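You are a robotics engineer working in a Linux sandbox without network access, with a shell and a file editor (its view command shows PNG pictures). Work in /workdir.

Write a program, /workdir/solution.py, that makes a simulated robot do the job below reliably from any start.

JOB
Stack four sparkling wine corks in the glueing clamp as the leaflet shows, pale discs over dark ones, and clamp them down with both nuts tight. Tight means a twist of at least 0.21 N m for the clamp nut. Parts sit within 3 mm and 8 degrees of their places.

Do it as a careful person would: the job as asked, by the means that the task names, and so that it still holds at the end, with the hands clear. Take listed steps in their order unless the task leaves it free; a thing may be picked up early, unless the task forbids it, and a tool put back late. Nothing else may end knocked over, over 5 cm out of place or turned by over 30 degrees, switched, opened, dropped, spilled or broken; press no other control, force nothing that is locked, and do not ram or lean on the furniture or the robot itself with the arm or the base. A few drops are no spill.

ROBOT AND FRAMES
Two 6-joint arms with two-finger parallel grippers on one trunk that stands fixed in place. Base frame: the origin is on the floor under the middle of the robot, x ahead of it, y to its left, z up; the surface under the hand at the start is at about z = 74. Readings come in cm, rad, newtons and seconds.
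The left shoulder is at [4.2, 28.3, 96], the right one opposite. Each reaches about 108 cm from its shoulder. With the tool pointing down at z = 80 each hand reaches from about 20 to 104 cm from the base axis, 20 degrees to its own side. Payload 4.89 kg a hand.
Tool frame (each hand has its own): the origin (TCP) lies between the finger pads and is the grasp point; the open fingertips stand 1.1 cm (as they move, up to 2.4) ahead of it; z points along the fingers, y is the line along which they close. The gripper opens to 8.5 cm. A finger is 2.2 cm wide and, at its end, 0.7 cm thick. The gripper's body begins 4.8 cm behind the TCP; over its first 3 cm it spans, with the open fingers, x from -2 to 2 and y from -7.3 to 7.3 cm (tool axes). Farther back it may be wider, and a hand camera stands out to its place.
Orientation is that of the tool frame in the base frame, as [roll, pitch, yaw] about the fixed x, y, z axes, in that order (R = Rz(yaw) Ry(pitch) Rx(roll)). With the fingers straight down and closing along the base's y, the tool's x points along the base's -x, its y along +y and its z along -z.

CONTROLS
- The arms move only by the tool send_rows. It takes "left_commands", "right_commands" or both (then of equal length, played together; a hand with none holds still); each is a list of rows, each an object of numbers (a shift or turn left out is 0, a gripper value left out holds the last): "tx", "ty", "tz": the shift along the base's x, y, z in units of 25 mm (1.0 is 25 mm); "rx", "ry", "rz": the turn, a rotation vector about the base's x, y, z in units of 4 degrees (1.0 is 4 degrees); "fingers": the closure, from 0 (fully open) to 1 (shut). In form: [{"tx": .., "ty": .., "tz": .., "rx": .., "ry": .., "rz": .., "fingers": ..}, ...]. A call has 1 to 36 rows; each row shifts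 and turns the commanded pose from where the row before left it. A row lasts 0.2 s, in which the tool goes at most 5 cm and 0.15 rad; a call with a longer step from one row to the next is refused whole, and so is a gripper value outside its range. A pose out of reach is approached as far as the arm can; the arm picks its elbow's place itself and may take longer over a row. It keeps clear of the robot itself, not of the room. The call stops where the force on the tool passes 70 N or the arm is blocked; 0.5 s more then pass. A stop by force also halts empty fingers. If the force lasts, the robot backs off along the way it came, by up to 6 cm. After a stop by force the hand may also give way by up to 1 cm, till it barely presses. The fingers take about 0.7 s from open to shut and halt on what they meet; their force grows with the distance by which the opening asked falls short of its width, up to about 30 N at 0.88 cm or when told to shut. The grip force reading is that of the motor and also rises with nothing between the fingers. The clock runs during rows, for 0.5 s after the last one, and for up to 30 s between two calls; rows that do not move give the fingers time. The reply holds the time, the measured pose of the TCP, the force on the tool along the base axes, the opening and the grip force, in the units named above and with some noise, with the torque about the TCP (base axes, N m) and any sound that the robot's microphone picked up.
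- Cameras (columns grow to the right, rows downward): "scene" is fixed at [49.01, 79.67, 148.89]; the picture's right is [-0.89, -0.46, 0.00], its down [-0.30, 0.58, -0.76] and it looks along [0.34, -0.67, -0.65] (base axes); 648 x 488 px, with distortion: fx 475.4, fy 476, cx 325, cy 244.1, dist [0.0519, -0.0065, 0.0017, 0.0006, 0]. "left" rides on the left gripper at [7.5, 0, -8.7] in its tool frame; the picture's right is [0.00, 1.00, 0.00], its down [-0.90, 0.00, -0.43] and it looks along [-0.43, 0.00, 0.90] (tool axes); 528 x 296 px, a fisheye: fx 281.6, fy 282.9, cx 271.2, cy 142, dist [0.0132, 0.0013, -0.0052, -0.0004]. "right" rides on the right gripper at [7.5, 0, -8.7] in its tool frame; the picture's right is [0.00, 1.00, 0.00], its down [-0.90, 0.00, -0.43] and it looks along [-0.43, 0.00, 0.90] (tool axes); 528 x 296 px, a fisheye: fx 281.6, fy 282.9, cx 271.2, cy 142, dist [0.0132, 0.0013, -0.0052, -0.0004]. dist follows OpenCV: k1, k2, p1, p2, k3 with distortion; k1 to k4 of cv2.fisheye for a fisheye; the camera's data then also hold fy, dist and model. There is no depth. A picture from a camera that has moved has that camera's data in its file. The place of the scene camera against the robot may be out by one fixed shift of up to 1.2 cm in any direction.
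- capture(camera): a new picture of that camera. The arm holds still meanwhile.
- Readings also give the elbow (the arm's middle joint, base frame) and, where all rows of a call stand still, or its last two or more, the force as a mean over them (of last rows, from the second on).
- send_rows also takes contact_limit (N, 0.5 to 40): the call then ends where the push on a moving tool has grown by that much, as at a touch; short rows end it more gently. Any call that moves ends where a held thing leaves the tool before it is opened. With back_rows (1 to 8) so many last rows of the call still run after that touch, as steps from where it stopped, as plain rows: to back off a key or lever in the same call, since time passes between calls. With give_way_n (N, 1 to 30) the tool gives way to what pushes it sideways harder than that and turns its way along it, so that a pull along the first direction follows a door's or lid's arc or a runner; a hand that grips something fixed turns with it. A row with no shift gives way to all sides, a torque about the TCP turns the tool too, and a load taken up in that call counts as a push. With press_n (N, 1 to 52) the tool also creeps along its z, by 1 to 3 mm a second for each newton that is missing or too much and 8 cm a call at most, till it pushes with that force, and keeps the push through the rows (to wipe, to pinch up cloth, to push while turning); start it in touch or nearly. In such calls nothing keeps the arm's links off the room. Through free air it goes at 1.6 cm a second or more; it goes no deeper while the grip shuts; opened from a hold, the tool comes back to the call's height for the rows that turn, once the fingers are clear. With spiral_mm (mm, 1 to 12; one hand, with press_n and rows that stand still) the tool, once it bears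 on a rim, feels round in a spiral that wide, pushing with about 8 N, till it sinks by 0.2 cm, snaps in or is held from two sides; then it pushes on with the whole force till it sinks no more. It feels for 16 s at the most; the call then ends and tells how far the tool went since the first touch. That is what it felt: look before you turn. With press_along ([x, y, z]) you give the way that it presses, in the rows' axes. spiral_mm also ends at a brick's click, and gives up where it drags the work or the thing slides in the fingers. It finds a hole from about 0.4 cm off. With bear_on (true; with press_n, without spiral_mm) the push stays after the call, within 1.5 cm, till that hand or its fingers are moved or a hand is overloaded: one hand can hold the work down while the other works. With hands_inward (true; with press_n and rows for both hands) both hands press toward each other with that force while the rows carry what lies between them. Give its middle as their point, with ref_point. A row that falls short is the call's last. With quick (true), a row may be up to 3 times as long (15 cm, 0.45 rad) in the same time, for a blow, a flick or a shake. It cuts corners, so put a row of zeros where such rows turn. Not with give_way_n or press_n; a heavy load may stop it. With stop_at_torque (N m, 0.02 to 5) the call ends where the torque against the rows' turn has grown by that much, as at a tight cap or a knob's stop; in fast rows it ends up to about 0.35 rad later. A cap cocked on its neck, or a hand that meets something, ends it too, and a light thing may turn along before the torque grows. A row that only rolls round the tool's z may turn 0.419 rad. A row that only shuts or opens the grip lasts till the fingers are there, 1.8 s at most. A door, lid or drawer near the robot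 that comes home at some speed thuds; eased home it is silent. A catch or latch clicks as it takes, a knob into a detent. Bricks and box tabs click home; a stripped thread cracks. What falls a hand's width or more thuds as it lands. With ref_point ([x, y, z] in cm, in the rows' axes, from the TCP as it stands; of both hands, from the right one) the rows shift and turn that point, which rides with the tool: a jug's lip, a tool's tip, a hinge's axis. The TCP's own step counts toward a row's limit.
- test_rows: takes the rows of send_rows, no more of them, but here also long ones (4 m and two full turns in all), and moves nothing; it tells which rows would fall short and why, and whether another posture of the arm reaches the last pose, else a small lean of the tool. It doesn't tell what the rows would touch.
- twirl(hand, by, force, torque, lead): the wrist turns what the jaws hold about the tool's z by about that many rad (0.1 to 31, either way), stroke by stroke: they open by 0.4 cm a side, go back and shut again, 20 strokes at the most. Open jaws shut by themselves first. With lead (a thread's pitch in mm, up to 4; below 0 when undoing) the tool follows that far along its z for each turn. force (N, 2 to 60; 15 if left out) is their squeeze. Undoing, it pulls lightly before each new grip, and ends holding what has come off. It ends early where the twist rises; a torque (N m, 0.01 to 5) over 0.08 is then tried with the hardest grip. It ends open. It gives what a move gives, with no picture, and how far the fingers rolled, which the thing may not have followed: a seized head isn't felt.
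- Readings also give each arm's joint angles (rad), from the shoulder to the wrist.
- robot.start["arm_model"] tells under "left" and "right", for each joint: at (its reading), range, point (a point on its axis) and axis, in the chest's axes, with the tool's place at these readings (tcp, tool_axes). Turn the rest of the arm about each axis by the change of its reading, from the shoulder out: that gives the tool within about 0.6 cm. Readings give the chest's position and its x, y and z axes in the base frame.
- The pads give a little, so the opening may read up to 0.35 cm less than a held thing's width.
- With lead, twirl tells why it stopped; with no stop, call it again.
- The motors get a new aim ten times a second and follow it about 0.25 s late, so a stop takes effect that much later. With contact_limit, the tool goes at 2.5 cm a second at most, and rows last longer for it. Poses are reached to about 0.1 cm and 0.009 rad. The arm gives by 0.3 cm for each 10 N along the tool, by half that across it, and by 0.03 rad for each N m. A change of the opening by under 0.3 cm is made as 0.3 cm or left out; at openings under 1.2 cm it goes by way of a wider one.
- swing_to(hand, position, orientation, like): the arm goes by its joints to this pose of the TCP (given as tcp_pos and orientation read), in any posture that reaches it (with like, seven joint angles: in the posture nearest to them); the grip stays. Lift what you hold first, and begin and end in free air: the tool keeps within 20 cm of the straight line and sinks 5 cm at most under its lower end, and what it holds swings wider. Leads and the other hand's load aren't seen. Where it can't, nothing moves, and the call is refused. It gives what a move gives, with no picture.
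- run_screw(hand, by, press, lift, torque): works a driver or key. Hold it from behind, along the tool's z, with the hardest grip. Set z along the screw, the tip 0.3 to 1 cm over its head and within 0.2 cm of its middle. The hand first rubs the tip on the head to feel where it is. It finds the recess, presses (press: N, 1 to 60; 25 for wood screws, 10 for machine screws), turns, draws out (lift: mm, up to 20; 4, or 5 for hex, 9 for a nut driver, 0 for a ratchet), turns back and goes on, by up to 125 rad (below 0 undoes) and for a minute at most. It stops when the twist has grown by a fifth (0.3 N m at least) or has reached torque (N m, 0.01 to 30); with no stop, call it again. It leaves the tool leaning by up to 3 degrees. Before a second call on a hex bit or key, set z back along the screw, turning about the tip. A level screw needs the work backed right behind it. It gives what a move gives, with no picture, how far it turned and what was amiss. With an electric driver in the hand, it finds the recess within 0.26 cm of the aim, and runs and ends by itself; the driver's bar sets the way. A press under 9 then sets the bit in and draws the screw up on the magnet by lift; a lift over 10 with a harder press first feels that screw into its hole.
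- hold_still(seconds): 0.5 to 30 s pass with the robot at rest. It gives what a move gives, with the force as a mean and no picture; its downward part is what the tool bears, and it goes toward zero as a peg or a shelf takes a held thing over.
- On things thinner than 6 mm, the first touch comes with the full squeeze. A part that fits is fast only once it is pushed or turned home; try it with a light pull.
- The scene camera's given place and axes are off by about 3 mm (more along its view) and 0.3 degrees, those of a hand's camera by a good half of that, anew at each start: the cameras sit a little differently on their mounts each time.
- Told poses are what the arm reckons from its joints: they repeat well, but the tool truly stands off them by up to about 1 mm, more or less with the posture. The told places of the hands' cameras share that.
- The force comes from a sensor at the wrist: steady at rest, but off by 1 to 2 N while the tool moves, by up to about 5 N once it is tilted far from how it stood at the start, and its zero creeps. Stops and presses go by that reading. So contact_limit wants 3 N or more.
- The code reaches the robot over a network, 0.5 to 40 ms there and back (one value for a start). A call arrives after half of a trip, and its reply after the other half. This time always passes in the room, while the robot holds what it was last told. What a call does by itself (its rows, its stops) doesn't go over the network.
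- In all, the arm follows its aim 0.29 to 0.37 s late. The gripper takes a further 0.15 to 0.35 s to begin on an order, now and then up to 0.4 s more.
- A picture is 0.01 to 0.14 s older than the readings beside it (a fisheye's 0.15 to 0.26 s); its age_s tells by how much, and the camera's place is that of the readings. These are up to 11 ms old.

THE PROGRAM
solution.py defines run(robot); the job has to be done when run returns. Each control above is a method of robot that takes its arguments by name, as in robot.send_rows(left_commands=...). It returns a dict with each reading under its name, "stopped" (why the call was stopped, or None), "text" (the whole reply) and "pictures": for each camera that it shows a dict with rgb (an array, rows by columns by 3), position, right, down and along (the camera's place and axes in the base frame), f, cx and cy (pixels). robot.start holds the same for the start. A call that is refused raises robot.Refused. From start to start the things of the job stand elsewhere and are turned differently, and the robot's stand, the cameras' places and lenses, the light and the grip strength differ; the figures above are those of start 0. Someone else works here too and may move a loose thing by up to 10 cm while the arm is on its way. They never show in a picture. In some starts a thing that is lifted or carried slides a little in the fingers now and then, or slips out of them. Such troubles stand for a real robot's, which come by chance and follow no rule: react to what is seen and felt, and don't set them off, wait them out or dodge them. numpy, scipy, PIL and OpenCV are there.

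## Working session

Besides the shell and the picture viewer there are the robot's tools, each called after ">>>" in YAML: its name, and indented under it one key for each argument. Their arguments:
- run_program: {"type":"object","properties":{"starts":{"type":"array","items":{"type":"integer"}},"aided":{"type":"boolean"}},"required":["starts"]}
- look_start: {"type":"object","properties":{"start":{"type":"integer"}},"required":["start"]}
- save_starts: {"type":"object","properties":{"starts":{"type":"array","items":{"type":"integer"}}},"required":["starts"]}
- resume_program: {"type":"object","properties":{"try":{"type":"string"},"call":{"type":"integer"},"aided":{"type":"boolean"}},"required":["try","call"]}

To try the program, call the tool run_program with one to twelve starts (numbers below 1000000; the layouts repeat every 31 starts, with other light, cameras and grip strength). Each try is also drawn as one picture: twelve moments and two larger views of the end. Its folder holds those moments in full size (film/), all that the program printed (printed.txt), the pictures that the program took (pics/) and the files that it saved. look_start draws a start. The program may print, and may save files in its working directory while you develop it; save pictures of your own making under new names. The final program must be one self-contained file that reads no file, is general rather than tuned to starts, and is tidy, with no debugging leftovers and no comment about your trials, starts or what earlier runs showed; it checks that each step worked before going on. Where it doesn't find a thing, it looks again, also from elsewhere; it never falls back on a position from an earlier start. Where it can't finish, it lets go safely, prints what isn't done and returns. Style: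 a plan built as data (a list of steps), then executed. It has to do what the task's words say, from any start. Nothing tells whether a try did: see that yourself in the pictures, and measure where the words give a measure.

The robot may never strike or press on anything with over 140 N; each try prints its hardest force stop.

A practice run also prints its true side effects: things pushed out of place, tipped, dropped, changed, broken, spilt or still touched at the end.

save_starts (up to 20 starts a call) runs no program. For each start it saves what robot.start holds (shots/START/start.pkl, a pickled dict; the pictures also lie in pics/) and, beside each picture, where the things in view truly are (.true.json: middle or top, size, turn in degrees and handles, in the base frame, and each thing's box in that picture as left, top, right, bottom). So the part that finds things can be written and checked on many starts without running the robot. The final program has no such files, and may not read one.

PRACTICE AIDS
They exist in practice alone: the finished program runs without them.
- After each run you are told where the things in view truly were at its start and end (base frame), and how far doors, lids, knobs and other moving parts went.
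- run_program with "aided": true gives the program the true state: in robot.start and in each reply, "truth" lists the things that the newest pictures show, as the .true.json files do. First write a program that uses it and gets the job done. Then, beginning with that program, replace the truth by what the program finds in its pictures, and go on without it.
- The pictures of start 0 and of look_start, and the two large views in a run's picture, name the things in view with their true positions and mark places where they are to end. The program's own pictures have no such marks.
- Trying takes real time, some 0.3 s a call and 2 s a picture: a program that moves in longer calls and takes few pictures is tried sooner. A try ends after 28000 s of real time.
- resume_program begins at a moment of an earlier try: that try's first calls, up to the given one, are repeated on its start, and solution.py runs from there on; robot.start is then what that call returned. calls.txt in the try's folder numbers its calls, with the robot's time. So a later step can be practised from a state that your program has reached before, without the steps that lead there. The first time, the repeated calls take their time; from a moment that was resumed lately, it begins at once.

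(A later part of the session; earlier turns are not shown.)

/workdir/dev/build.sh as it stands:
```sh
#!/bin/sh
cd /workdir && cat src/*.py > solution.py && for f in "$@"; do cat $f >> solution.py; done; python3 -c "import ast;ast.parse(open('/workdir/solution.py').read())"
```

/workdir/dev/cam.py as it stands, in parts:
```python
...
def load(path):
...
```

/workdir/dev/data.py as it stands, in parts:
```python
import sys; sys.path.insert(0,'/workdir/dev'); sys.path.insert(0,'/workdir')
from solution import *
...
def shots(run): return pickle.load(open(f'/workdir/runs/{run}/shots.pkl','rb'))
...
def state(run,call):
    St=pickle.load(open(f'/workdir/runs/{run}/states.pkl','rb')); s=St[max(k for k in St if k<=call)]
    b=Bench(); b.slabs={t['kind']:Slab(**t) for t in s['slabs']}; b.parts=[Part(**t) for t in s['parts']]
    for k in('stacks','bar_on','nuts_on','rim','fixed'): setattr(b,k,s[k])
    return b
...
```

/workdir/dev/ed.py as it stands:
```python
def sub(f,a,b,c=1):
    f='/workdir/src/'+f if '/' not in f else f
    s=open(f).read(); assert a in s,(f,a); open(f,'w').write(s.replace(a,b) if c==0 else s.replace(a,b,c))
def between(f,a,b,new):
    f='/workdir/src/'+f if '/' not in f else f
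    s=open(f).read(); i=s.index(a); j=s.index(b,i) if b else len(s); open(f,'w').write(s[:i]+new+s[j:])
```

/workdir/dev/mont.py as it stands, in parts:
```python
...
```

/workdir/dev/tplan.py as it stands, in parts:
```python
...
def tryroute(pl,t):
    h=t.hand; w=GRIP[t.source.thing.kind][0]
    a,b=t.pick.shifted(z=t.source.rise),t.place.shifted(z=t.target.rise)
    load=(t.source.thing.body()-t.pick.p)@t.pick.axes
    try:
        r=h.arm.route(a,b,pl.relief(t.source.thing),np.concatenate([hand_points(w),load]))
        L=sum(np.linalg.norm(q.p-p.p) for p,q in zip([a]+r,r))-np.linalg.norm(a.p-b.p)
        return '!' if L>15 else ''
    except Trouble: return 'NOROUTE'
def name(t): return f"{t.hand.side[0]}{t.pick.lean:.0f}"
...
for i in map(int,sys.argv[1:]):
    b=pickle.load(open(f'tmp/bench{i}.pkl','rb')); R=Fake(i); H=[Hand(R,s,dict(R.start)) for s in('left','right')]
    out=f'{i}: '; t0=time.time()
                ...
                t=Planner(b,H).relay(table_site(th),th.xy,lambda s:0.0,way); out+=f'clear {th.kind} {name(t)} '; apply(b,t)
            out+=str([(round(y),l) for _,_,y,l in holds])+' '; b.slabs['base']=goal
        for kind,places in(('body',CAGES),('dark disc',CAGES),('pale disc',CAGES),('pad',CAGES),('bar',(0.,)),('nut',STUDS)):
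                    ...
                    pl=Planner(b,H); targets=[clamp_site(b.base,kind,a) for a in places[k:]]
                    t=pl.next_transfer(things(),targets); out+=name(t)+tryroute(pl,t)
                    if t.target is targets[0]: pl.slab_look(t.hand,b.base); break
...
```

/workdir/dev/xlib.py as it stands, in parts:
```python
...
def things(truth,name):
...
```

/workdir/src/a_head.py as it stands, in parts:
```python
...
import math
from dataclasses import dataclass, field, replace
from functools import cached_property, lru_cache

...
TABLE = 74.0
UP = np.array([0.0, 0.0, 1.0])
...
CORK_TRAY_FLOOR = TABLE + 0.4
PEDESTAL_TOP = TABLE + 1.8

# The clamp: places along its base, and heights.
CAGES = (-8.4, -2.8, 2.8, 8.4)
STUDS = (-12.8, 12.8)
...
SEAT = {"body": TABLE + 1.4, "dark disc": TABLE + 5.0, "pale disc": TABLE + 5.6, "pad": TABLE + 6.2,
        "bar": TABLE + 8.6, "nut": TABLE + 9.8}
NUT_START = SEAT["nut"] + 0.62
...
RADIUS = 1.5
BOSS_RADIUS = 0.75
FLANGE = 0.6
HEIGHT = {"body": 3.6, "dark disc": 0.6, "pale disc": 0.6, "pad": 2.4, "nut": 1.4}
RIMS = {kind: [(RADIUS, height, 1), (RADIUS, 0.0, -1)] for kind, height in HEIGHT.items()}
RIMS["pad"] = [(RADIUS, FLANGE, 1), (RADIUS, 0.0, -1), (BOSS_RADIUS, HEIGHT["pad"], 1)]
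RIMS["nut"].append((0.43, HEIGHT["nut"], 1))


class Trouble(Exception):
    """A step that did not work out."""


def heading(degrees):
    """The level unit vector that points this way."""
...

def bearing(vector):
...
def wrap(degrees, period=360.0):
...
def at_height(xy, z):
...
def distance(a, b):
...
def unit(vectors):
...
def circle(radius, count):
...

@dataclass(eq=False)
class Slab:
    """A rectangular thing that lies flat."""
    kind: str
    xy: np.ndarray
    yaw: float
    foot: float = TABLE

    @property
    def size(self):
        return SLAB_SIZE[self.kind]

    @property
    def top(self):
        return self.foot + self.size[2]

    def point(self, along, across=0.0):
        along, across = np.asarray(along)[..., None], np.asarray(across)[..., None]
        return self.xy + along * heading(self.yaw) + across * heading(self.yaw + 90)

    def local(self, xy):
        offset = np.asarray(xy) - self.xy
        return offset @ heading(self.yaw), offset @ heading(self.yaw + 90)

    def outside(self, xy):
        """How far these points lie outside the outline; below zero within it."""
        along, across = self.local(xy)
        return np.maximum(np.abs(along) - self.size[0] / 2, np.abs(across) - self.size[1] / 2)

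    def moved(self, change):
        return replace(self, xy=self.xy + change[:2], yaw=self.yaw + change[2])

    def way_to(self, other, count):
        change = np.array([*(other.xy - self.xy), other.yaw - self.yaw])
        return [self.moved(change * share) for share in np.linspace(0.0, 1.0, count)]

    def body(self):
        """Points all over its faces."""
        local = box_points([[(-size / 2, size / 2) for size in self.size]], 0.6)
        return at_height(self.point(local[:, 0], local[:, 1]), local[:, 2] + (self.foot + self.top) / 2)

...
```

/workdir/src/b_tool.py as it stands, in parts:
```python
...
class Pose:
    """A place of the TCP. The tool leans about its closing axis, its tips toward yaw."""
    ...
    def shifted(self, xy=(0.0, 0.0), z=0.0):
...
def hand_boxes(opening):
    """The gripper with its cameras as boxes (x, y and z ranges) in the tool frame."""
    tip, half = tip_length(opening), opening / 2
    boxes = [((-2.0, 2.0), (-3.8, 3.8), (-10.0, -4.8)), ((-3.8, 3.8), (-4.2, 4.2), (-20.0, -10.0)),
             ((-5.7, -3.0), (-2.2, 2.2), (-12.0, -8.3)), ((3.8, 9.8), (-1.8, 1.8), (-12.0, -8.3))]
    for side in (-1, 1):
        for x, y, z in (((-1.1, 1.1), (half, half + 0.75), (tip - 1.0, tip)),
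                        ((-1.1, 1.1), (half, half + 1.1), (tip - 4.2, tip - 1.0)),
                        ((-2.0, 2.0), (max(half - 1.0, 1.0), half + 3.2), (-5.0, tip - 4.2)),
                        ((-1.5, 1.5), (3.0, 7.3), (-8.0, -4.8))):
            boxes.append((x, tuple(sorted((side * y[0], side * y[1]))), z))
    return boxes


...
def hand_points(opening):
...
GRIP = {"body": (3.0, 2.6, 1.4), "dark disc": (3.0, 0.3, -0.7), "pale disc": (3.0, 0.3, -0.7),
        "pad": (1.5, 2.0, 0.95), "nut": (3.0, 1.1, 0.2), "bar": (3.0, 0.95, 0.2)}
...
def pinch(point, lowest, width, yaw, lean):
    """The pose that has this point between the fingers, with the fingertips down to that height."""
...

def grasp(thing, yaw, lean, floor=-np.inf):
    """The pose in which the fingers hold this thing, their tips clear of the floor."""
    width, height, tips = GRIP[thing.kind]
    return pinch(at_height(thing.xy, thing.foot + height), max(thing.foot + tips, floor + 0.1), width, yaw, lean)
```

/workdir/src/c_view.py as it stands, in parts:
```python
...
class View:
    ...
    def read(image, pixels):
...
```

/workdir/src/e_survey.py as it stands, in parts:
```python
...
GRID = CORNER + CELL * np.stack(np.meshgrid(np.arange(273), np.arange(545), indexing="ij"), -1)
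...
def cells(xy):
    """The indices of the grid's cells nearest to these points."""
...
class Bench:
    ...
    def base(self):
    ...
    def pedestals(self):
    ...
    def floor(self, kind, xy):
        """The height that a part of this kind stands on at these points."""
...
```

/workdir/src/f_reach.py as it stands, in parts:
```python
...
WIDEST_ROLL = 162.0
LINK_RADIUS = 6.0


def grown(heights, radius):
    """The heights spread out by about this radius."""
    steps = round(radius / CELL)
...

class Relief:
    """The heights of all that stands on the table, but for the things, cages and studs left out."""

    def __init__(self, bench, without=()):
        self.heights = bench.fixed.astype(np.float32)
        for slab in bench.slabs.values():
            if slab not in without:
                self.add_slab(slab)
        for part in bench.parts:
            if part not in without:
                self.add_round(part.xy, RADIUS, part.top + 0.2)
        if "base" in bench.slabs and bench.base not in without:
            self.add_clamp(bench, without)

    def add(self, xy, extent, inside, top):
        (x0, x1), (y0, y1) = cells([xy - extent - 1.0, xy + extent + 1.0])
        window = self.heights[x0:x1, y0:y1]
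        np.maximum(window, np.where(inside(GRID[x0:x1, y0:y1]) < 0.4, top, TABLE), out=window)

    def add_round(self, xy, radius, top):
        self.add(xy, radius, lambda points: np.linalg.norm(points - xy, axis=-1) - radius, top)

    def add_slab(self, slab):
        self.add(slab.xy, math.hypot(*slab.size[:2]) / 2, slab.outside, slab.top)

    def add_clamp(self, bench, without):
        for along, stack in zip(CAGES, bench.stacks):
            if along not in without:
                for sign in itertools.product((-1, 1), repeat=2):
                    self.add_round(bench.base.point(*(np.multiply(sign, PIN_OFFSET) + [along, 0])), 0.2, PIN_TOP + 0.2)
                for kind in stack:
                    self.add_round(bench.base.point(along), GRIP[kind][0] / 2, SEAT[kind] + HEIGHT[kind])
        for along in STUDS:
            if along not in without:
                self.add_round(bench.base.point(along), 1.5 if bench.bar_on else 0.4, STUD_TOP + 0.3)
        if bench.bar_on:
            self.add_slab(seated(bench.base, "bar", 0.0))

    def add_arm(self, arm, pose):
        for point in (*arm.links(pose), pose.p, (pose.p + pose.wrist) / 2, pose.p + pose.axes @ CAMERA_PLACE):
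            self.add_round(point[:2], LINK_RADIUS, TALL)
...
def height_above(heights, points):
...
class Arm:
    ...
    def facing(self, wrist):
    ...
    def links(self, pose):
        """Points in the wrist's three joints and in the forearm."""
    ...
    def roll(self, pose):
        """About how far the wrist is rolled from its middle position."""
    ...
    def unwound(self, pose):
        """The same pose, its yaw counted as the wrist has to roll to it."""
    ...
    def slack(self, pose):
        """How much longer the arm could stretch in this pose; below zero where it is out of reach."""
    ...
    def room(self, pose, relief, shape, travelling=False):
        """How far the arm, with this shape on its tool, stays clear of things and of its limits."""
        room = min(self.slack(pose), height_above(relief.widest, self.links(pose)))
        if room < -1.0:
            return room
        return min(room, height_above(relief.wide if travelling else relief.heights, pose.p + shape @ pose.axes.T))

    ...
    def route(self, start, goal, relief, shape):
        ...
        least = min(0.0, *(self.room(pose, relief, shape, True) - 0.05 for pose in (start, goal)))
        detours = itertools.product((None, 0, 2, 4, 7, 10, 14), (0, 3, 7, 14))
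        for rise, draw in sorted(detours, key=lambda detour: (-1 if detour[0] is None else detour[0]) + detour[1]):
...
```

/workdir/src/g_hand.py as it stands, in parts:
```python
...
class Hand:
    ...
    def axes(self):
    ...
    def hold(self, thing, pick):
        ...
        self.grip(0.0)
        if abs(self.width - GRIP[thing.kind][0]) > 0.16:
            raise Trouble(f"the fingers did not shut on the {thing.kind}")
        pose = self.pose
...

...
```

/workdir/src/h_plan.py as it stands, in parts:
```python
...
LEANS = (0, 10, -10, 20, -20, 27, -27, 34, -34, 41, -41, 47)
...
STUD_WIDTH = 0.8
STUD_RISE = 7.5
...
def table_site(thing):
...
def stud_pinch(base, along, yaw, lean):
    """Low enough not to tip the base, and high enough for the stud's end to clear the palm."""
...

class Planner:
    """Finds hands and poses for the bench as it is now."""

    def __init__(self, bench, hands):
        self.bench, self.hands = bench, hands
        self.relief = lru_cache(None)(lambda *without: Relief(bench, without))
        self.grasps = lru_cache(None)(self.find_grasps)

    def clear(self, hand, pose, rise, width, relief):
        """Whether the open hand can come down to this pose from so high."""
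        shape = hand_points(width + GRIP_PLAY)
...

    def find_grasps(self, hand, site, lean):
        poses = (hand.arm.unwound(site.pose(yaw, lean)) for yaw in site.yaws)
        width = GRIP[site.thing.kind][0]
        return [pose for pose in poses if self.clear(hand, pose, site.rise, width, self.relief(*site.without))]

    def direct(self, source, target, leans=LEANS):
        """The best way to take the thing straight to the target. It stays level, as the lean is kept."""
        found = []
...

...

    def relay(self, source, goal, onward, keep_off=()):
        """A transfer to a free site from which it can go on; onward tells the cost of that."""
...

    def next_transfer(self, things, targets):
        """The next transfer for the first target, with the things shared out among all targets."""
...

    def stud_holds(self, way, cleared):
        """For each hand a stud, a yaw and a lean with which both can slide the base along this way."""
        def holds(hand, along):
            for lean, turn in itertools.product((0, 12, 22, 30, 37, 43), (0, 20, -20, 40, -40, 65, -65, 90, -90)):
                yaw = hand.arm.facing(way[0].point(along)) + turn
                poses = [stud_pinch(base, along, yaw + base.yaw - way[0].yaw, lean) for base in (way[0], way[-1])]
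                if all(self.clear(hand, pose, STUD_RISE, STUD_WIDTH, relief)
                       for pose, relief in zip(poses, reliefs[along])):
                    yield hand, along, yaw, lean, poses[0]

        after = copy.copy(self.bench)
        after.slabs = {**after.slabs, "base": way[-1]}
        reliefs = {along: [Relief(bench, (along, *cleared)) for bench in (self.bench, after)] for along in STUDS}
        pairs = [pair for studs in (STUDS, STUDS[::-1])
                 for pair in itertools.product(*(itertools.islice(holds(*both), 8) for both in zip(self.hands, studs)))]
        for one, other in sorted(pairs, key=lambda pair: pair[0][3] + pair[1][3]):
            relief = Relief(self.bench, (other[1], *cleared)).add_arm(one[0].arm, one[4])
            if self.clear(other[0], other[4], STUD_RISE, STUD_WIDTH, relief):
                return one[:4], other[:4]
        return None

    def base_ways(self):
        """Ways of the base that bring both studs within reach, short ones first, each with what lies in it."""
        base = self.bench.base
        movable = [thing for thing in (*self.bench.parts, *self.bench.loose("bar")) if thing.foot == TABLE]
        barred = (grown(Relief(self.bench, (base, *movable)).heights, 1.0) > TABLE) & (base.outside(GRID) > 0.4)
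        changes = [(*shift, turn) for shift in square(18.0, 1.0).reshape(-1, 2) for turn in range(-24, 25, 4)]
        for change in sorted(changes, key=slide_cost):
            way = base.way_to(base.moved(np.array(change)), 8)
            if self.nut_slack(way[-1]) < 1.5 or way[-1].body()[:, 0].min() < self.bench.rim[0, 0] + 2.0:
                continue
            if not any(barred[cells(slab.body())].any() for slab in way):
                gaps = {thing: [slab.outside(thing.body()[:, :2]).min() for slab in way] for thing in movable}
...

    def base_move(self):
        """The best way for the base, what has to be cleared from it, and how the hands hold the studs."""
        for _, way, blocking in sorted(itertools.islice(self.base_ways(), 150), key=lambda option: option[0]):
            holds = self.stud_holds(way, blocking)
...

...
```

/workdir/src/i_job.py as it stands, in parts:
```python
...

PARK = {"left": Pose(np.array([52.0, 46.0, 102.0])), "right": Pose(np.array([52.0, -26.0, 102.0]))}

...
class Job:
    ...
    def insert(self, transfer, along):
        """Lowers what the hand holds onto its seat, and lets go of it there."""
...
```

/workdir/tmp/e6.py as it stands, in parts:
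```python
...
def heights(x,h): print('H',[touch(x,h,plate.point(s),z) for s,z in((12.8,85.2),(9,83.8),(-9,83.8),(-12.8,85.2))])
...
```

View /workdir/tmp/p.png

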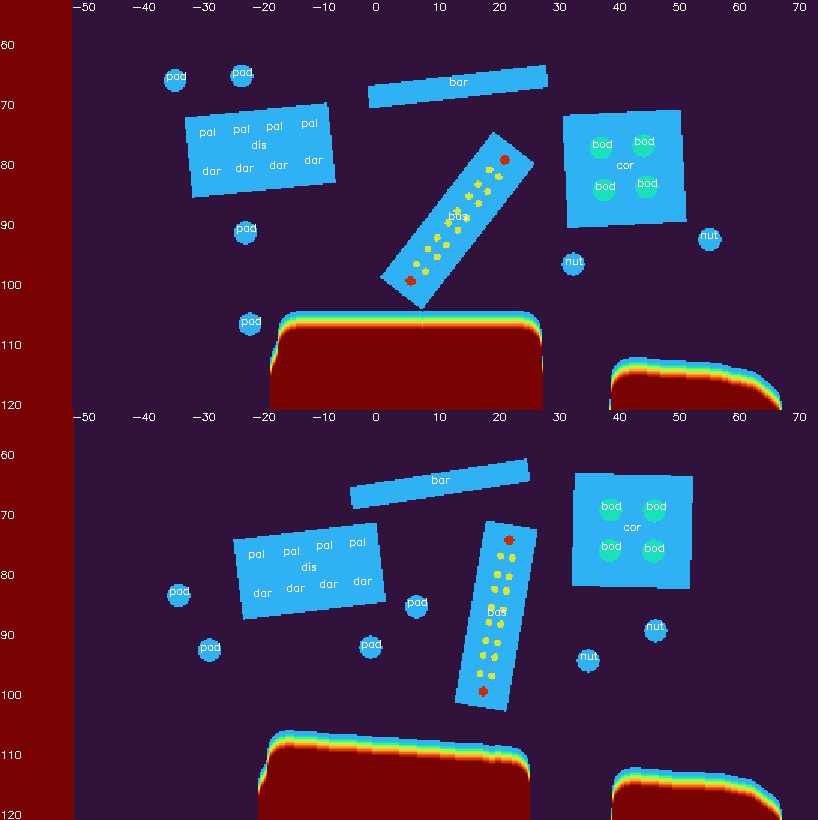

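```bash
cd /workdir && cp -r src tmp/src_ctx4 && cat > tmp/ed1.py <<'EOF'
import sys; sys.path.insert(0,'/workdir/dev')
from ed import *
between('a_head.py','@dataclass(eq=False)\nclass Part:',None,'''@dataclass(eq=False)
class Part:
    """A round part: the point that it stands over, and how far and which way its axis is tipped."""
    kind: str
    p: np.ndarray
    tilt: float = 0.0
    yaw: float = 0.0

    @property
    def xy(self):
        return self.p[:2]

    @property
    def foot(self):
        return self.p[2]

    @property
    def top(self):
        return self.body()[:, 2].max()

    @cached_property
    def axis(self):
        cosine, sine = heading(self.tilt)
        return at_height(sine * heading(self.yaw), cosine)

    @cached_property
    def middle(self):
        """The middle of its widest piece."""
        cosine, sine = heading(self.tilt)
        half = RIMS[self.kind][0][1] / 2
        return self.p + UP * max(radius * sine - (height - half) * cosine for radius, height, _ in RIMS[self.kind])

    def on_axis(self, height):
        return self.middle + np.multiply.outer(height - RIMS[self.kind][0][1] / 2, self.axis)

    def moved(self, change):
        return replace(self, p=self.p + at_height(change[:2], 0.0), yaw=self.yaw + sum(change[2:]))

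    def spokes(self, count):
        """Unit vectors all round its axis."""
        level = at_height(heading(self.yaw + 90), 0.0)
        return circle(1.0, count) @ np.array([level, np.cross(self.axis, level)])

    def body(self):
        """Points round its rims."""
        return np.concatenate([self.on_axis(height) + radius * self.spokes(16)
                               for radius, height, _ in RIMS[self.kind]])

    def edges(self, eye):
        """Points on the outlines that can be seen from there, and the outline's direction at each."""
        points, directions = [], []
        for radius, height, face in RIMS[self.kind]:
            out = self.spokes(round(32 * radius))
            sight = unit(eye - self.on_axis(height))
            shown = out[(face * self.axis @ sight > 0) | (out @ sight > 0.1)]
            points.append(self.on_axis(height) + radius * shown)
            directions.append(np.cross(self.axis, shown))
        if self.tilt:
            aside = unit(np.cross(self.axis, eye - self.middle))
            for (radius, low, high), side in itertools.product(FLANKS[self.kind], (-1, 1)):
                points.append(self.on_axis(np.arange(low + 0.1, high, 0.2)) + side * radius * aside)
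                directions.append(np.broadcast_to(side * self.axis, points[-1].shape))
        return np.concatenate(points), np.concatenate(directions)


def seated(base, kind, along):
    """A thing of this kind as it sits in the clamp; a nut as it sits at the start of its thread."""
    if kind == "bar":
        return replace(base, kind=kind, foot=SEAT[kind])
    return Part(kind, at_height(base.point(along), NUT_START if kind == "nut" else SEAT[kind]))

''')
sub('a_head.py','''RIMS["nut"].append((0.43, HEIGHT["nut"], 1))
''','''RIMS["nut"].append((0.43, HEIGHT["nut"], 1))
FLANKS = {kind: [(RADIUS, 0.0, rims[0][1])] for kind, rims in RIMS.items()}
FLANKS["pad"].append((BOSS_RADIUS, FLANGE, HEIGHT["pad"]))

# The tilts at which a fallen part comes to rest: leaning on something, on its side, or upside down.
REST_TILTS = {"body": (90,), "dark disc": (18, 36), "pale disc": (18, 36), "pad": (18, 113, 180), "nut": (18, 90)}
''')
sub('a_head.py','PEDESTAL_TOP = TABLE + 1.8\n','PEDESTAL_TOP = TABLE + 1.8\nPEDESTAL_RADIUS = 0.75\n')
sub('b_tool.py','''                        ((-1.5, 1.5), (3.0, 7.3), (-8.0, -4.8))):''','''                        ((-1.5, 1.5), (3.0, max(half + 3.2, 5.6 + half / 3)), (-6.4, -4.8)),
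                        ((-1.5, 1.5), (3.0, 7.3), (-9.0, -6.4))):''')
between('b_tool.py','def grasp(thing',None,'''def grip_width(thing):
    return 2 * RADIUS if thing.tilt else GRIP[thing.kind][0]


def grasp(thing, yaw, lean, floor=-np.inf):
    """The pose in which the fingers hold this thing, their tips clear of the floor."""
    if thing.tilt:
        return pinch(thing.middle, max(thing.foot + 0.15, thing.middle[2] - 1.6), grip_width(thing), yaw, lean)
    width, height, tips = GRIP[thing.kind]
    return pinch(at_height(thing.xy, thing.foot + height), max(thing.foot + tips, floor + 0.1), width, yaw, lean)

''')
sub('a_head.py','''    foot: float = TABLE

    @property
    def size''','''    foot: float = TABLE
    tilt = 0.0

    @property
    def size''')
# relief
between('f_reach.py','class Relief:','    def add_clamp','''class Relief:
    """The heights of all that stands on the table, but for the things, cages and studs left out."""

    def __init__(self, bench, without=(), margin=MARGINS[0]):
        self.heights, self.margin = bench.fixed.astype(np.float32), margin
        for slab in bench.slabs.values():
            if slab not in without:
                self.add_slab(slab)
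        for xy in bench.pedestals():
            self.add_round(xy, PEDESTAL_RADIUS, PEDESTAL_TOP)
        for part in bench.parts:
            if part not in without:
                self.add_round(part.xy, max(distance(point, part.xy) for point in part.body()), part.top + 0.2)
        if "base" in bench.slabs and bench.base not in without:
            self.add_clamp(bench, without)

    def add(self, xy, extent, outside, top):
        (x0, x1), (y0, y1) = cells([xy - extent - 1.0, xy + extent + 1.0])
        window = self.heights[x0:x1, y0:y1]
        np.maximum(window, np.where(outside(GRID[x0:x1, y0:y1]) < self.margin, top, TABLE), out=window)

    def add_round(self, xy, radius, top):
        self.add(xy, radius, lambda points: np.linalg.norm(points - xy, axis=-1) - radius, top)

    def add_slab(self, slab):
        extent = math.hypot(*slab.size[:2]) / 2
        if slab.kind == "cork tray":
            self.add(slab.xy, extent, slab.outside, CORK_TRAY_FLOOR)
            self.add(slab.xy, extent, lambda points: np.abs(slab.outside(points) + 0.5) - 0.5, slab.top)
        else:
            self.add(slab.xy, extent, slab.outside, slab.top)

''')
sub('f_reach.py','LINK_RADIUS = 6.0\n','LINK_RADIUS = 6.0\n\n# The room that is kept beside things: as a rule, and where nothing else will do.\nMARGINS = (0.4, 0.05)\n')
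sub('g_hand.py','abs(self.width - GRIP[thing.kind][0]) > 0.16','abs(self.width - grip_width(thing)) > (0.4 if thing.tilt else 0.16)')
sub('i_job.py','''PARK = {"left": Pose(np.array([52.0, 46.0, 102.0])), "right": Pose(np.array([52.0, -26.0, 102.0]))}''','''PARK = {"left": Pose(np.array([42.0, 46.0, 102.0])), "right": Pose(np.array([38.0, -27.0, 102.0]))}''')
# planner
sub('h_plan.py','''    def __init__(self, bench, hands):
        self.bench, self.hands = bench, hands
        self.relief = lru_cache(None)(lambda *without: Relief(bench, without))''','''    def __init__(self, bench, hands, margin=MARGINS[0]):
        self.bench, self.hands = bench, hands
        self.relief = lru_cache(None)(lambda *without: Relief(bench, without, margin))''')
sub('h_plan.py','width = GRIP[site.thing.kind][0]','width = grip_width(site.thing)')
between('h_plan.py','    def stud_holds','    def base_ways','''    def stud_holds(self, way, cleared):
        """The hands, each with a stud, a yaw and a lean, that can slide the base along this way.

        One hand will do where the base trails behind its stud, if the fingers close along the pull.
        """
        def holds(hand, along):
            for lean, turn in itertools.product((0, 12, 22, 30, 37, 43), (0, 20, -20, 40, -40, 65, -65, 90, -90)):
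                yaw = hand.arm.facing(way[0].point(along)) + turn
                poses = [stud_pinch(base, along, yaw + base.yaw - way[0].yaw, lean) for base in (way[0], way[-1])]
                if all(self.clear(hand, pose, STUD_RISE, STUD_WIDTH, relief)
                       for pose, relief in zip(poses, reliefs[along])):
                    yield StudHold(hand, along, poses[0])

        after = copy.copy(self.bench)
        after.slabs = {**after.slabs, "base": way[-1]}
        reliefs = {along: [Relief(bench, (along, *cleared)) for bench in (self.bench, after)] for along in STUDS}
        pairs = [pair for studs in (STUDS, STUDS[::-1])
                 for pair in itertools.product(*(itertools.islice(holds(*both), 8) for both in zip(self.hands, studs)))]
        for one, other in sorted(pairs, key=lambda pair: pair[0].pose.lean + pair[1].pose.lean):
            relief = Relief(self.bench, (other.along, *cleared)).add_arm(one.hand.arm, one.pose)
            if self.clear(other.hand, other.pose, STUD_RISE, STUD_WIDTH, relief):
                return [one, other]
        for hand, along in itertools.product(self.hands, STUDS):
            trail = way[-1].point(-along) - way[0].point(-along)
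            ahead, aside = way[len(way) // 2].local(way[len(way) // 2].xy + trail)
            pull = bearing(way[-1].point(along) - way[0].point(along))
            for hold in holds(hand, along) if ahead * along > 0 and abs(aside) < 0.8 else ():
                if abs(wrap(hold.pose.yaw + 90 - pull, 180)) < 25:
                    return [hold]
        return None

''')
sub('h_plan.py','''@dataclass(eq=False)
class Transfer:''','''@dataclass(eq=False)
class StudHold:
    hand: Hand
    along: float
    pose: Pose


@dataclass(eq=False)
class Transfer:''')
sub('h_plan.py','itertools.islice(self.base_ways(), 150)','itertools.islice(self.base_ways(), 300)')
EOF
python3 tmp/ed1.py && sh dev/build.sh && python3 - <<'EOF'
import re
f='/workdir/dev/tplan.py'; s=open(f).read()
s=s.replace("str([(round(y),l) for _,_,y,l in holds])","str([(h.hand.side[0],h.along,round(h.pose.yaw),h.pose.lean) for h in holds])")
s=s.replace("b=pickle.load(open(f'tmp/bench{i}.pkl','rb'));","b=pickle.load(open(f'tmp/bench{i}.pkl','rb')); b.parts=[Part(p.kind,p.p) for p in b.parts];")
s=s.replace("t=pl.next_transfer(things(),targets);","\n                    try: t=pl.next_transfer(things(),targets)\n                    except Trouble: t=Planner(b,H,MARGINS[1]).next_transfer(things(),targets); out+='tight:'\n                   ")
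open(f,'w').write(s)
f='/workdir/dev/data.py'; s=open(f).read()
s=s.replace("b.parts=[Part(**t) for t in s['parts']]","b.parts=[Part(t['kind'],t['p'],t.get('tilt',0.),t.get('yaw',0.)) for t in s['parts']]")
open(f,'w').write(s)
EOF
(python3 dev/tplan.py 23 8 26 2 > tmp/p1.txt 2>&1 &  python3 dev/tplan.py 29 16 19 13 > tmp/p2.txt 2>&1; wait); cat tmp/p1.txt tmp/p2.txt
```

```text
23: b3 d6 MOVE [-10.   6.] 4 TROUBLE the bar is out of reach 10s
8: b3 d6 | l0 l0 l0 l0 | l0 l-10 r10 r0 | l0 l0 l10 r0 | l10 l0 r-27 r10 | l-10 | l20 l0  3s
26: b3 d6 | l0 l0 l0 l0 | l0 l10 r-20 r10 | l0 l0 l20 r-10 | l0 l0 r-27 r10 | l41 | l20 l20  3s
2: b3 d6 MOVE [-8.  3.] -24 clear nut l0 [('l', 12.8, -2, 0), ('r', -12.8, 17, 30)] | l0 l0 l0 l0 | l10 l20 l27 r10! | l0 l10 l10 r10NOROUTE | l27 r-41 r27 r20 | l0 | l0 l0  8s
29: b3 d6 MOVE [-8.  1.] 0 clear bar r0 [('l', 12.8, 60, 0)] | l0 l0 l0 l0 | r10 l0 l0 l10 | r10 l0 l0 l0 | r10 r20 l0 l10 | l10 | l0 l0  12s
16: b3 d6 MOVE [-9. -5.] -12 [('l', 12.8, -24, 12), ('r', -12.8, 15, 30)] | l0 l0 l10 l20 | l10 l10 r10 r0 | l0 l10 r10NOROUTE r0 | l0 l20 r20 r0 | l10 | l0 l20  9s
19: d6 d6 MOVE [-8. -4.] -24 clear pad l0 [('l', 12.8, -5, 0), ('r', -12.8, 37, 30)] | l0 l0 l0 l34>T>l10 | l0 l10 r-10 r0 | l0 l0 r-10 r0 | l0 r27 r10 r0 | l0 | l0 l47  10s
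13: d6 d6 | l0 l0 l0 l0 | l0 l10 r10 r0 | l0 l0 r10 r0 | l27 r20 r10 r0 | l0 | l0 l47  4s
```

```bash
cd /workdir && cat > tmp/dbg.py <<'EOF'
import sys; sys.path.insert(0,'dev')
src=open('dev/tplan.py').read().replace("    except Trouble: return 'NOROUTE'","""    except Trouble:
        rel=pl.relief(t.source.thing); sh=np.concatenate([hand_points(w),load]); a,b=h.arm.unwound(a),h.arm.unwound(b)
        print(a,b,h.arm.roll(a),h.arm.roll(b))
        for q in [a]+a.way_to(b,4): print(q.p,round(q.yaw),round(h.arm.slack(q),2),round(height_above(rel.widest,h.arm.links(q)),1),round(height_above(rel.wide,q.p+sh@q.axes.T),1))
        return 'NOROUTE'""")
exec(src)
EOF
python3 tmp/dbg.py 2 16 2>&1 | cut -c1-260
```

```text
Pose(p=array([ 69.49, -30.5 ,  83.58]), yaw=np.float64(-5.329070518200751e-15), lean=10) Pose(p=array([85.75,  6.9 , 84.38]), yaw=np.float64(76.94489437816453), lean=10) 1.793939028801617 55.79137613012807
[ 69.49 -30.5   83.58] 0 30.61 23.7 4.5
[ 71.23 -26.96  83.66] 7 28.21 23.8 4.6
[ 72.91 -23.43  83.73] 14 25.71 23.9 4.6
[ 74.53 -19.91  83.8 ] 21 23.12 24.0 4.7
[ 76.09 -16.42  83.88] 28 20.45 24.1 4.8
[ 77.6  -12.95  83.95] 35 17.7 24.2 4.9
[79.06 -9.52 84.02] 42 14.9 23.5 5.9
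[80.46 -6.14 84.09] 49 12.03 23.6 6.8
[81.83 -2.8  84.17] 56 9.12 23.8 6.9
[83.16  0.49 84.24] 63 6.16 23.9 -4.0
[84.47  3.72 84.31] 70 3.15 16.8 -4.3
[85.75  6.9  84.38] 77 0.11 16.9 -0.3
2: b3 d6 MOVE [-8.  3.] -24 clear nut l0 [('l', 12.8, -2, 0), ('r', -12.8, 17, 30)] | l0 l0 l0 l0 | l10 l20 l27 r10! | l0 l10 l10 r10NOROUTE | l27 r-41 r27 r20 | l0 | l0 l0  8s
Pose(p=array([ 74.49, -30.95,  83.58]), yaw=np.float64(-10.000000000000055), lean=10) Pose(p=array([87.78,  1.79, 84.38]), yaw=np.float64(87.61291001217228), lean=10) -8.594593255220843 70.19618362509115
[ 74.49 -30.95  83.58] -10 25.55 23.1 4.5
[ 75.78 -28.46  83.64] -3 23.94 23.1 3.8
[ 77.01 -25.96  83.7 ] 4 22.28 23.2 3.8
[ 78.18 -23.47  83.76] 11 20.59 22.3 4.8
[ 79.28 -20.99  83.81] 18 18.86 22.4 4.7
[ 80.33 -18.52  83.87] 25 17.1 22.4 4.8
[ 81.32 -16.09  83.93] 32 15.31 21.5 4.8
[ 82.25 -13.68  83.98] 39 13.48 21.6 5.4
[ 83.14 -11.32  84.04] 46 11.63 21.8 5.9
[83.99 -9.   84.1 ] 53 9.76 21.9 -4.1
[84.8  -6.73 84.16] 60 7.86 16.7 -4.4
[85.57 -4.51 84.21] 67 5.93 16.7 -3.4
[86.32 -2.35 84.27] 74 3.98 16.8 -0.4
[87.06 -0.25 84.33] 81 2.02 16.9 -0.4
[87.78  1.79 84.38] 88 0.03 16.9 -0.3
16: b3 d6 MOVE [-9. -5.] -12 [('l', 12.8, -24, 12), ('r', -12.8, 15, 30)] | l0 l0 l10 l20 | l10 l10 r10 r0 | l0 l10 r10NOROUTE r0 | l0 l20 r20 r0 | l10 | l0 l20  9s
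```

```bash
cd /workdir && cat > tmp/ed2.py <<'EOF'
import sys; sys.path.insert(0,'/workdir/dev')
from ed import *
sub('f_reach.py','room = min(self.slack(pose), height_above','room = min(self.slack(pose) + 0.6 * travelling, height_above')
sub('f_reach.py','(0, 3, 7, 14))','(0, 2, 4, 7, 14))')
between('h_plan.py','class Planner:','    def clear','''class Planner:
    """Finds hands and poses for the bench as it is now. After setbacks it varies its choices."""

    def __init__(self, bench, hands, setbacks=0, margin=MARGINS[0]):
        self.bench, self.hands = bench, hands
        self.relief = lru_cache(None)(lambda *without: Relief(bench, without, margin))
        self.grasps = lru_cache(None)(self.find_grasps)
        self.whim = partial(np.random.default_rng(setbacks).uniform, 0.0, 8.0 * setbacks)

''')
sub('a_head.py','cached_property, lru_cache','cached_property, lru_cache, partial')
sub('a_head.py','from dataclasses import dataclass, field, replace','from dataclasses import dataclass, replace')
between('h_plan.py','    def direct','    def relay','''    def strains(self, hand, site, lean):
        """The grasps at this site, each with a cost for being near the arm's limits."""
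        return [(pose, 5.0 * max(1.5 - hand.arm.slack(pose.shifted(z=site.rise)), 0.0)
                 + max(abs(hand.arm.roll(pose)) - 120, 0) / 8 + self.whim()) for pose in self.grasps(hand, site, lean)]

    def direct(self, source, target, leans=LEANS):
        """The best way to take the thing straight to the target. It stays level, as the lean is kept."""
        found = []
        for lean, hand in itertools.product(leans, self.hands):
            if found and abs(lean) > min(transfer.cost for transfer in found):
                break
            places, cost = self.strains(hand, target, lean), abs(lean) + self.whim()
            found += [Transfer(hand, source, pick, target, place, cost + first + second + abs(pick.yaw - place.yaw) / 30)
                      for pick, first in (self.strains(hand, source, lean) if places else ()) for place, second in places]
        return min(found, key=lambda transfer: transfer.cost, default=None)

    def free_sites(self, thing, goal, keep_off=()):
        """Sites for the thing with room all round, those on the way to the goal first."""
        relief = Relief(self.bench, (thing,))
        for slab in keep_off:
            relief.add_slab(slab)
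        if "disc" in thing.kind and not thing.tilt:
            for xy in sorted(self.bench.pedestals(), key=lambda xy: distance(xy, goal)):
                if all(distance(xy, part.xy) > 3.5 for part in self.bench.parts):
                    yield table_site(Part(thing.kind, at_height(xy, PEDESTAL_TOP)))
        taken = grown(relief.heights, 5.0 if thing.tilt else 2.5) > TABLE
        grid = GRID[::10, ::10][~taken[::10, ::10]]
        for xy in sorted(grid, key=lambda xy: distance(xy, thing.xy) / 2 + distance(xy, goal)):
            spots = ([replace(thing, xy=xy, yaw=thing.yaw + turn) for turn in range(0, 180, 30)]
                     if thing.kind == "bar" else [replace(thing, p=at_height(xy, TABLE))])
            for spot in spots:
                body = spot.body()[:, :2]
                if not taken[cells(body)].any() and (np.abs(body - self.bench.rim.mean(0)) < np.ptp(self.bench.rim, 0) / 2 - 3).all():
                    yield table_site(spot)

''')
EOF
python3 tmp/ed2.py && sh dev/build.sh && sed -i 's/Planner(b,H,MARGINS\[1\])/Planner(b,H,0,MARGINS[1])/' dev/tplan.py && (python3 dev/tplan.py 23 8 26 2 0 1 3 4 5 6 7 9 10 > tmp/p1.txt 2>&1 &  python3 dev/tplan.py 29 16 19 13 11 12 14 15 21 24 27 28 30 > tmp/p2.txt 2>&1; wait); cat tmp/p1.txt tmp/p2.txt | sed 's/ | /|/g'
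```

```text
23: b3 d6 MOVE [-10.   6.] 4 clear bar l0 [('l', 12.8, 60, 0)]|l0 l0 l0 l0|l0 l10 l20 l27|l0 l0 l10 l20|l0 l20 r34>T>l10 l41|l0|l0 l0  15s
8: b3 d6|l0 l0 l0 l0|l0 l10 r10 r0|l0 l0 r10 r0|l10 l0 r-27 r10|l-10|l20 l0  4s
26: b3 d6|l0 l0 l0 l0|l0 l10 r-20 r10|l0 l0 l20 r-10|l0 l0 r-27 r10|l41|l20 l20  4s
2: b3 d6 MOVE [-8.  3.] -24 clear nut l0 [('l', 12.8, -2, 0), ('r', -12.8, 17, 30)]|l0 l0 l0 l0|l10 l20 l20 r10|l0 l10 l10 r10|l27 r-41 r27 r20|l0|l0 l0  8s
0: b3 d6|l0 l0 l0 l0|l0 l10 r0 r0|l0 l10 r10 r0|l-10 r34 r10 r0|l0|l0 l0  3s
1: b3 d6|l0 l0 l0 l0|r10 r0 r0 r0|r10 r0 r0 r0|l0 r20 r0 r0|r0|l0 l27  3s
3: b3 d6|l0 l0 l0 l0|l10 r-10 r0 r0|l0 r-10 r0 r0|l10 r-20 r10 r0|l0|l0 l0  3s
4: b3 d6|l0 l0 l0 l0|l0 r-10 r0 r0|l0 l0 r0 r10|l10 r27 r0 r10|l0|l0 l10  3s
5: b3 d6|l0 l0 l0 l0|l20 r20 r10 r0|l-10 r20 r10 r0|l10 r20 r20 r0|l0|l0 l20  4s
6: b3 d6|l0 l0 l0 l0|l0 r10 r0 r0|l0 r10 r0 r0|l20 r20 r34 r0|l0|l0 l10  3s
7: b3 d6 MOVE [-2.  1.] -8 [('l', 12.8, 0, 0), ('r', -12.8, 20, 12)]|l0 l0 l0 l0|r27>T>l0 l20 l27 l27|l10 l10 l20 l27|l0 l41 r34 r20|l0|l0 l0  6s
9: b3 d6 MOVE [-2.  0.] 24 clear pad l0 [('l', 12.8, -53, 12), ('r', -12.8, 29, 0)]|l0 l0 l0 l0|r20 r0 r0 r0|l0 r10 r0 r0|l0 l0 r0 r34|l0|l0 l0  10s
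10: b3 d6 MOVE [-2. -1.] -24 [('l', 12.8, -9, 0), ('r', -12.8, 37, 22)]|l0 l0 l0 l0|l10 r-10 r0 r0|l0 r-10 r0 r0|l0 l0 r10 r10|l0|l0 l10  7s
29: b3 d6 MOVE [-8.  1.] 0 clear bar r27 [('l', 12.8, 60, 0)]|l0 l0 l0 l0|r10 l0 l0 l10|r10 l0 l0 l0|r10 r20 l0 l10|r34|l0 l0  13s
16: b3 d6 MOVE [-9. -5.] -12 [('l', 12.8, -24, 12), ('r', -12.8, 15, 30)]|l0 l0 l10 l20|l10 l10 r10 r0|l0 l10 r10 r0|l0 l20 r20 r0|l10|l0 l20  10s
19: d6 d6 MOVE [-8. -4.] -24 clear pad l0 [('l', 12.8, -5, 0), ('r', -12.8, 37, 30)]|l0 l0 l0 l34>T>l10|l0 l10 r-10 r0|l0 l0 r-10 r0|l0 r27 r10 r0|l0|l0 l47  10s
13: d6 d6|l0 l0 l0 l0|l0 l10 r10 r0|l0 l0 r10 r0|l27 r20 r10 r0|l0|l0 l47  4s
11: b3 d6|l0 l0 l0 l0|l10 l10 r0 r0|l0 l0 r0 r0|l20 l34 r10 r-20|l0|l0 l10  3s
12: b3 d6|l0 l0 l0 l0|l10 r-20 r0 r0|l0 l10 r0 r0|l0 r20 r-20 r20|l0|l0 l10  3s
14: b3 d6|l0 l0 l0 l0|l10 l20 r-20 r0|l0 l10 l10 r0|l0 l0 l0 l0|l34|l10 l0  3s
15: b3 d6|l0 l0 l0 l0|l10 l20 r10 r0|l0 l0 r10 r0|l20 l34 r20 r0|l0|l0 l10  4s
21: b3 d6 MOVE [-3.  1.] -16 [('l', 12.8, 0, 0), ('r', -12.8, 19, 22)]|l0 l0 l0 l0|l10 l20 r27 l27|l0 l10 l20 l27|l10 l0 r34 r20|l0|l0 l0  7s
24: b3 d6 MOVE [-6. -1.] -24 clear pad r0 [('l', 12.8, -5, 0), ('r', -12.8, 15, 22)]|l0 l0 l0 l10|l20 l20 r20 r10|l0 l10 l10 r10|l0 r34 r20 r10|l0|l0 l10  8s
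27: b3 d6 MOVE [-3. -1.] -8 [('l', 12.8, -7, 0), ('r', -12.8, 14, 12)]|l0 l0 l10 l20|l10 l10 r10 r0|l0 l0 r10 r0|l0 l0 r20 r34|l-10|l0 l20  8s
28: b3 d6 MOVE [-6.  0.] 0 [('l', 12.8, -46, 12), ('r', -12.8, 34, 0)]|l0 l0 l0 l0|l20 r20 r10 r0|l10 l20 r10 r0|l0 l0 r20 l0|l0|l10 l0  8s
30: b3 d6 MOVE [-6.  1.] 0 [('l', 12.8, -4, 12), ('r', -12.8, 36, 12)]|l0 l0 l0 l0|r10 r20 l10 l10|r10 l0 l0 l10|r10 r27 r34 l0|r27|l0 l0  11s
```

```bash
cd /workdir && python3 - <<'EOF'
import sys; sys.path.insert(0,'dev')
from data import *
S=shots('020_start26'); s=[x for x in S if x['n']==426][0]
print([t for t in s['truth'] if 'pad' in t['name']][:2]); print(len(s['truth']))
S=shots('020_start27'); s=[x for x in S if 'part_below<take' in x['name']][0]
im=s['rgb'][60:260,150:400,::-1]; cv2.imwrite('tmp/p.png',cv2.resize(im,None,fx=3,fy=3,interpolation=cv2.INTER_CUBIC))
EOF
```

```text
[{'name': 'press pad', 'centre': [84.5, 9.2, 81.4], 'size': [3.0, 3.0, 2.4], 'yaw': 171.0, 'tilt': 0, 'foot_top_z': [80.2, 82.6]}, {'name': 'press pad', 'centre': [84.4, 20.4, 81.4], 'size': [3.0, 3.0, 2.4], 'yaw': 46.0, 'tilt': 0, 'foot_top_z': [80.2, 82.6]}]
16
```

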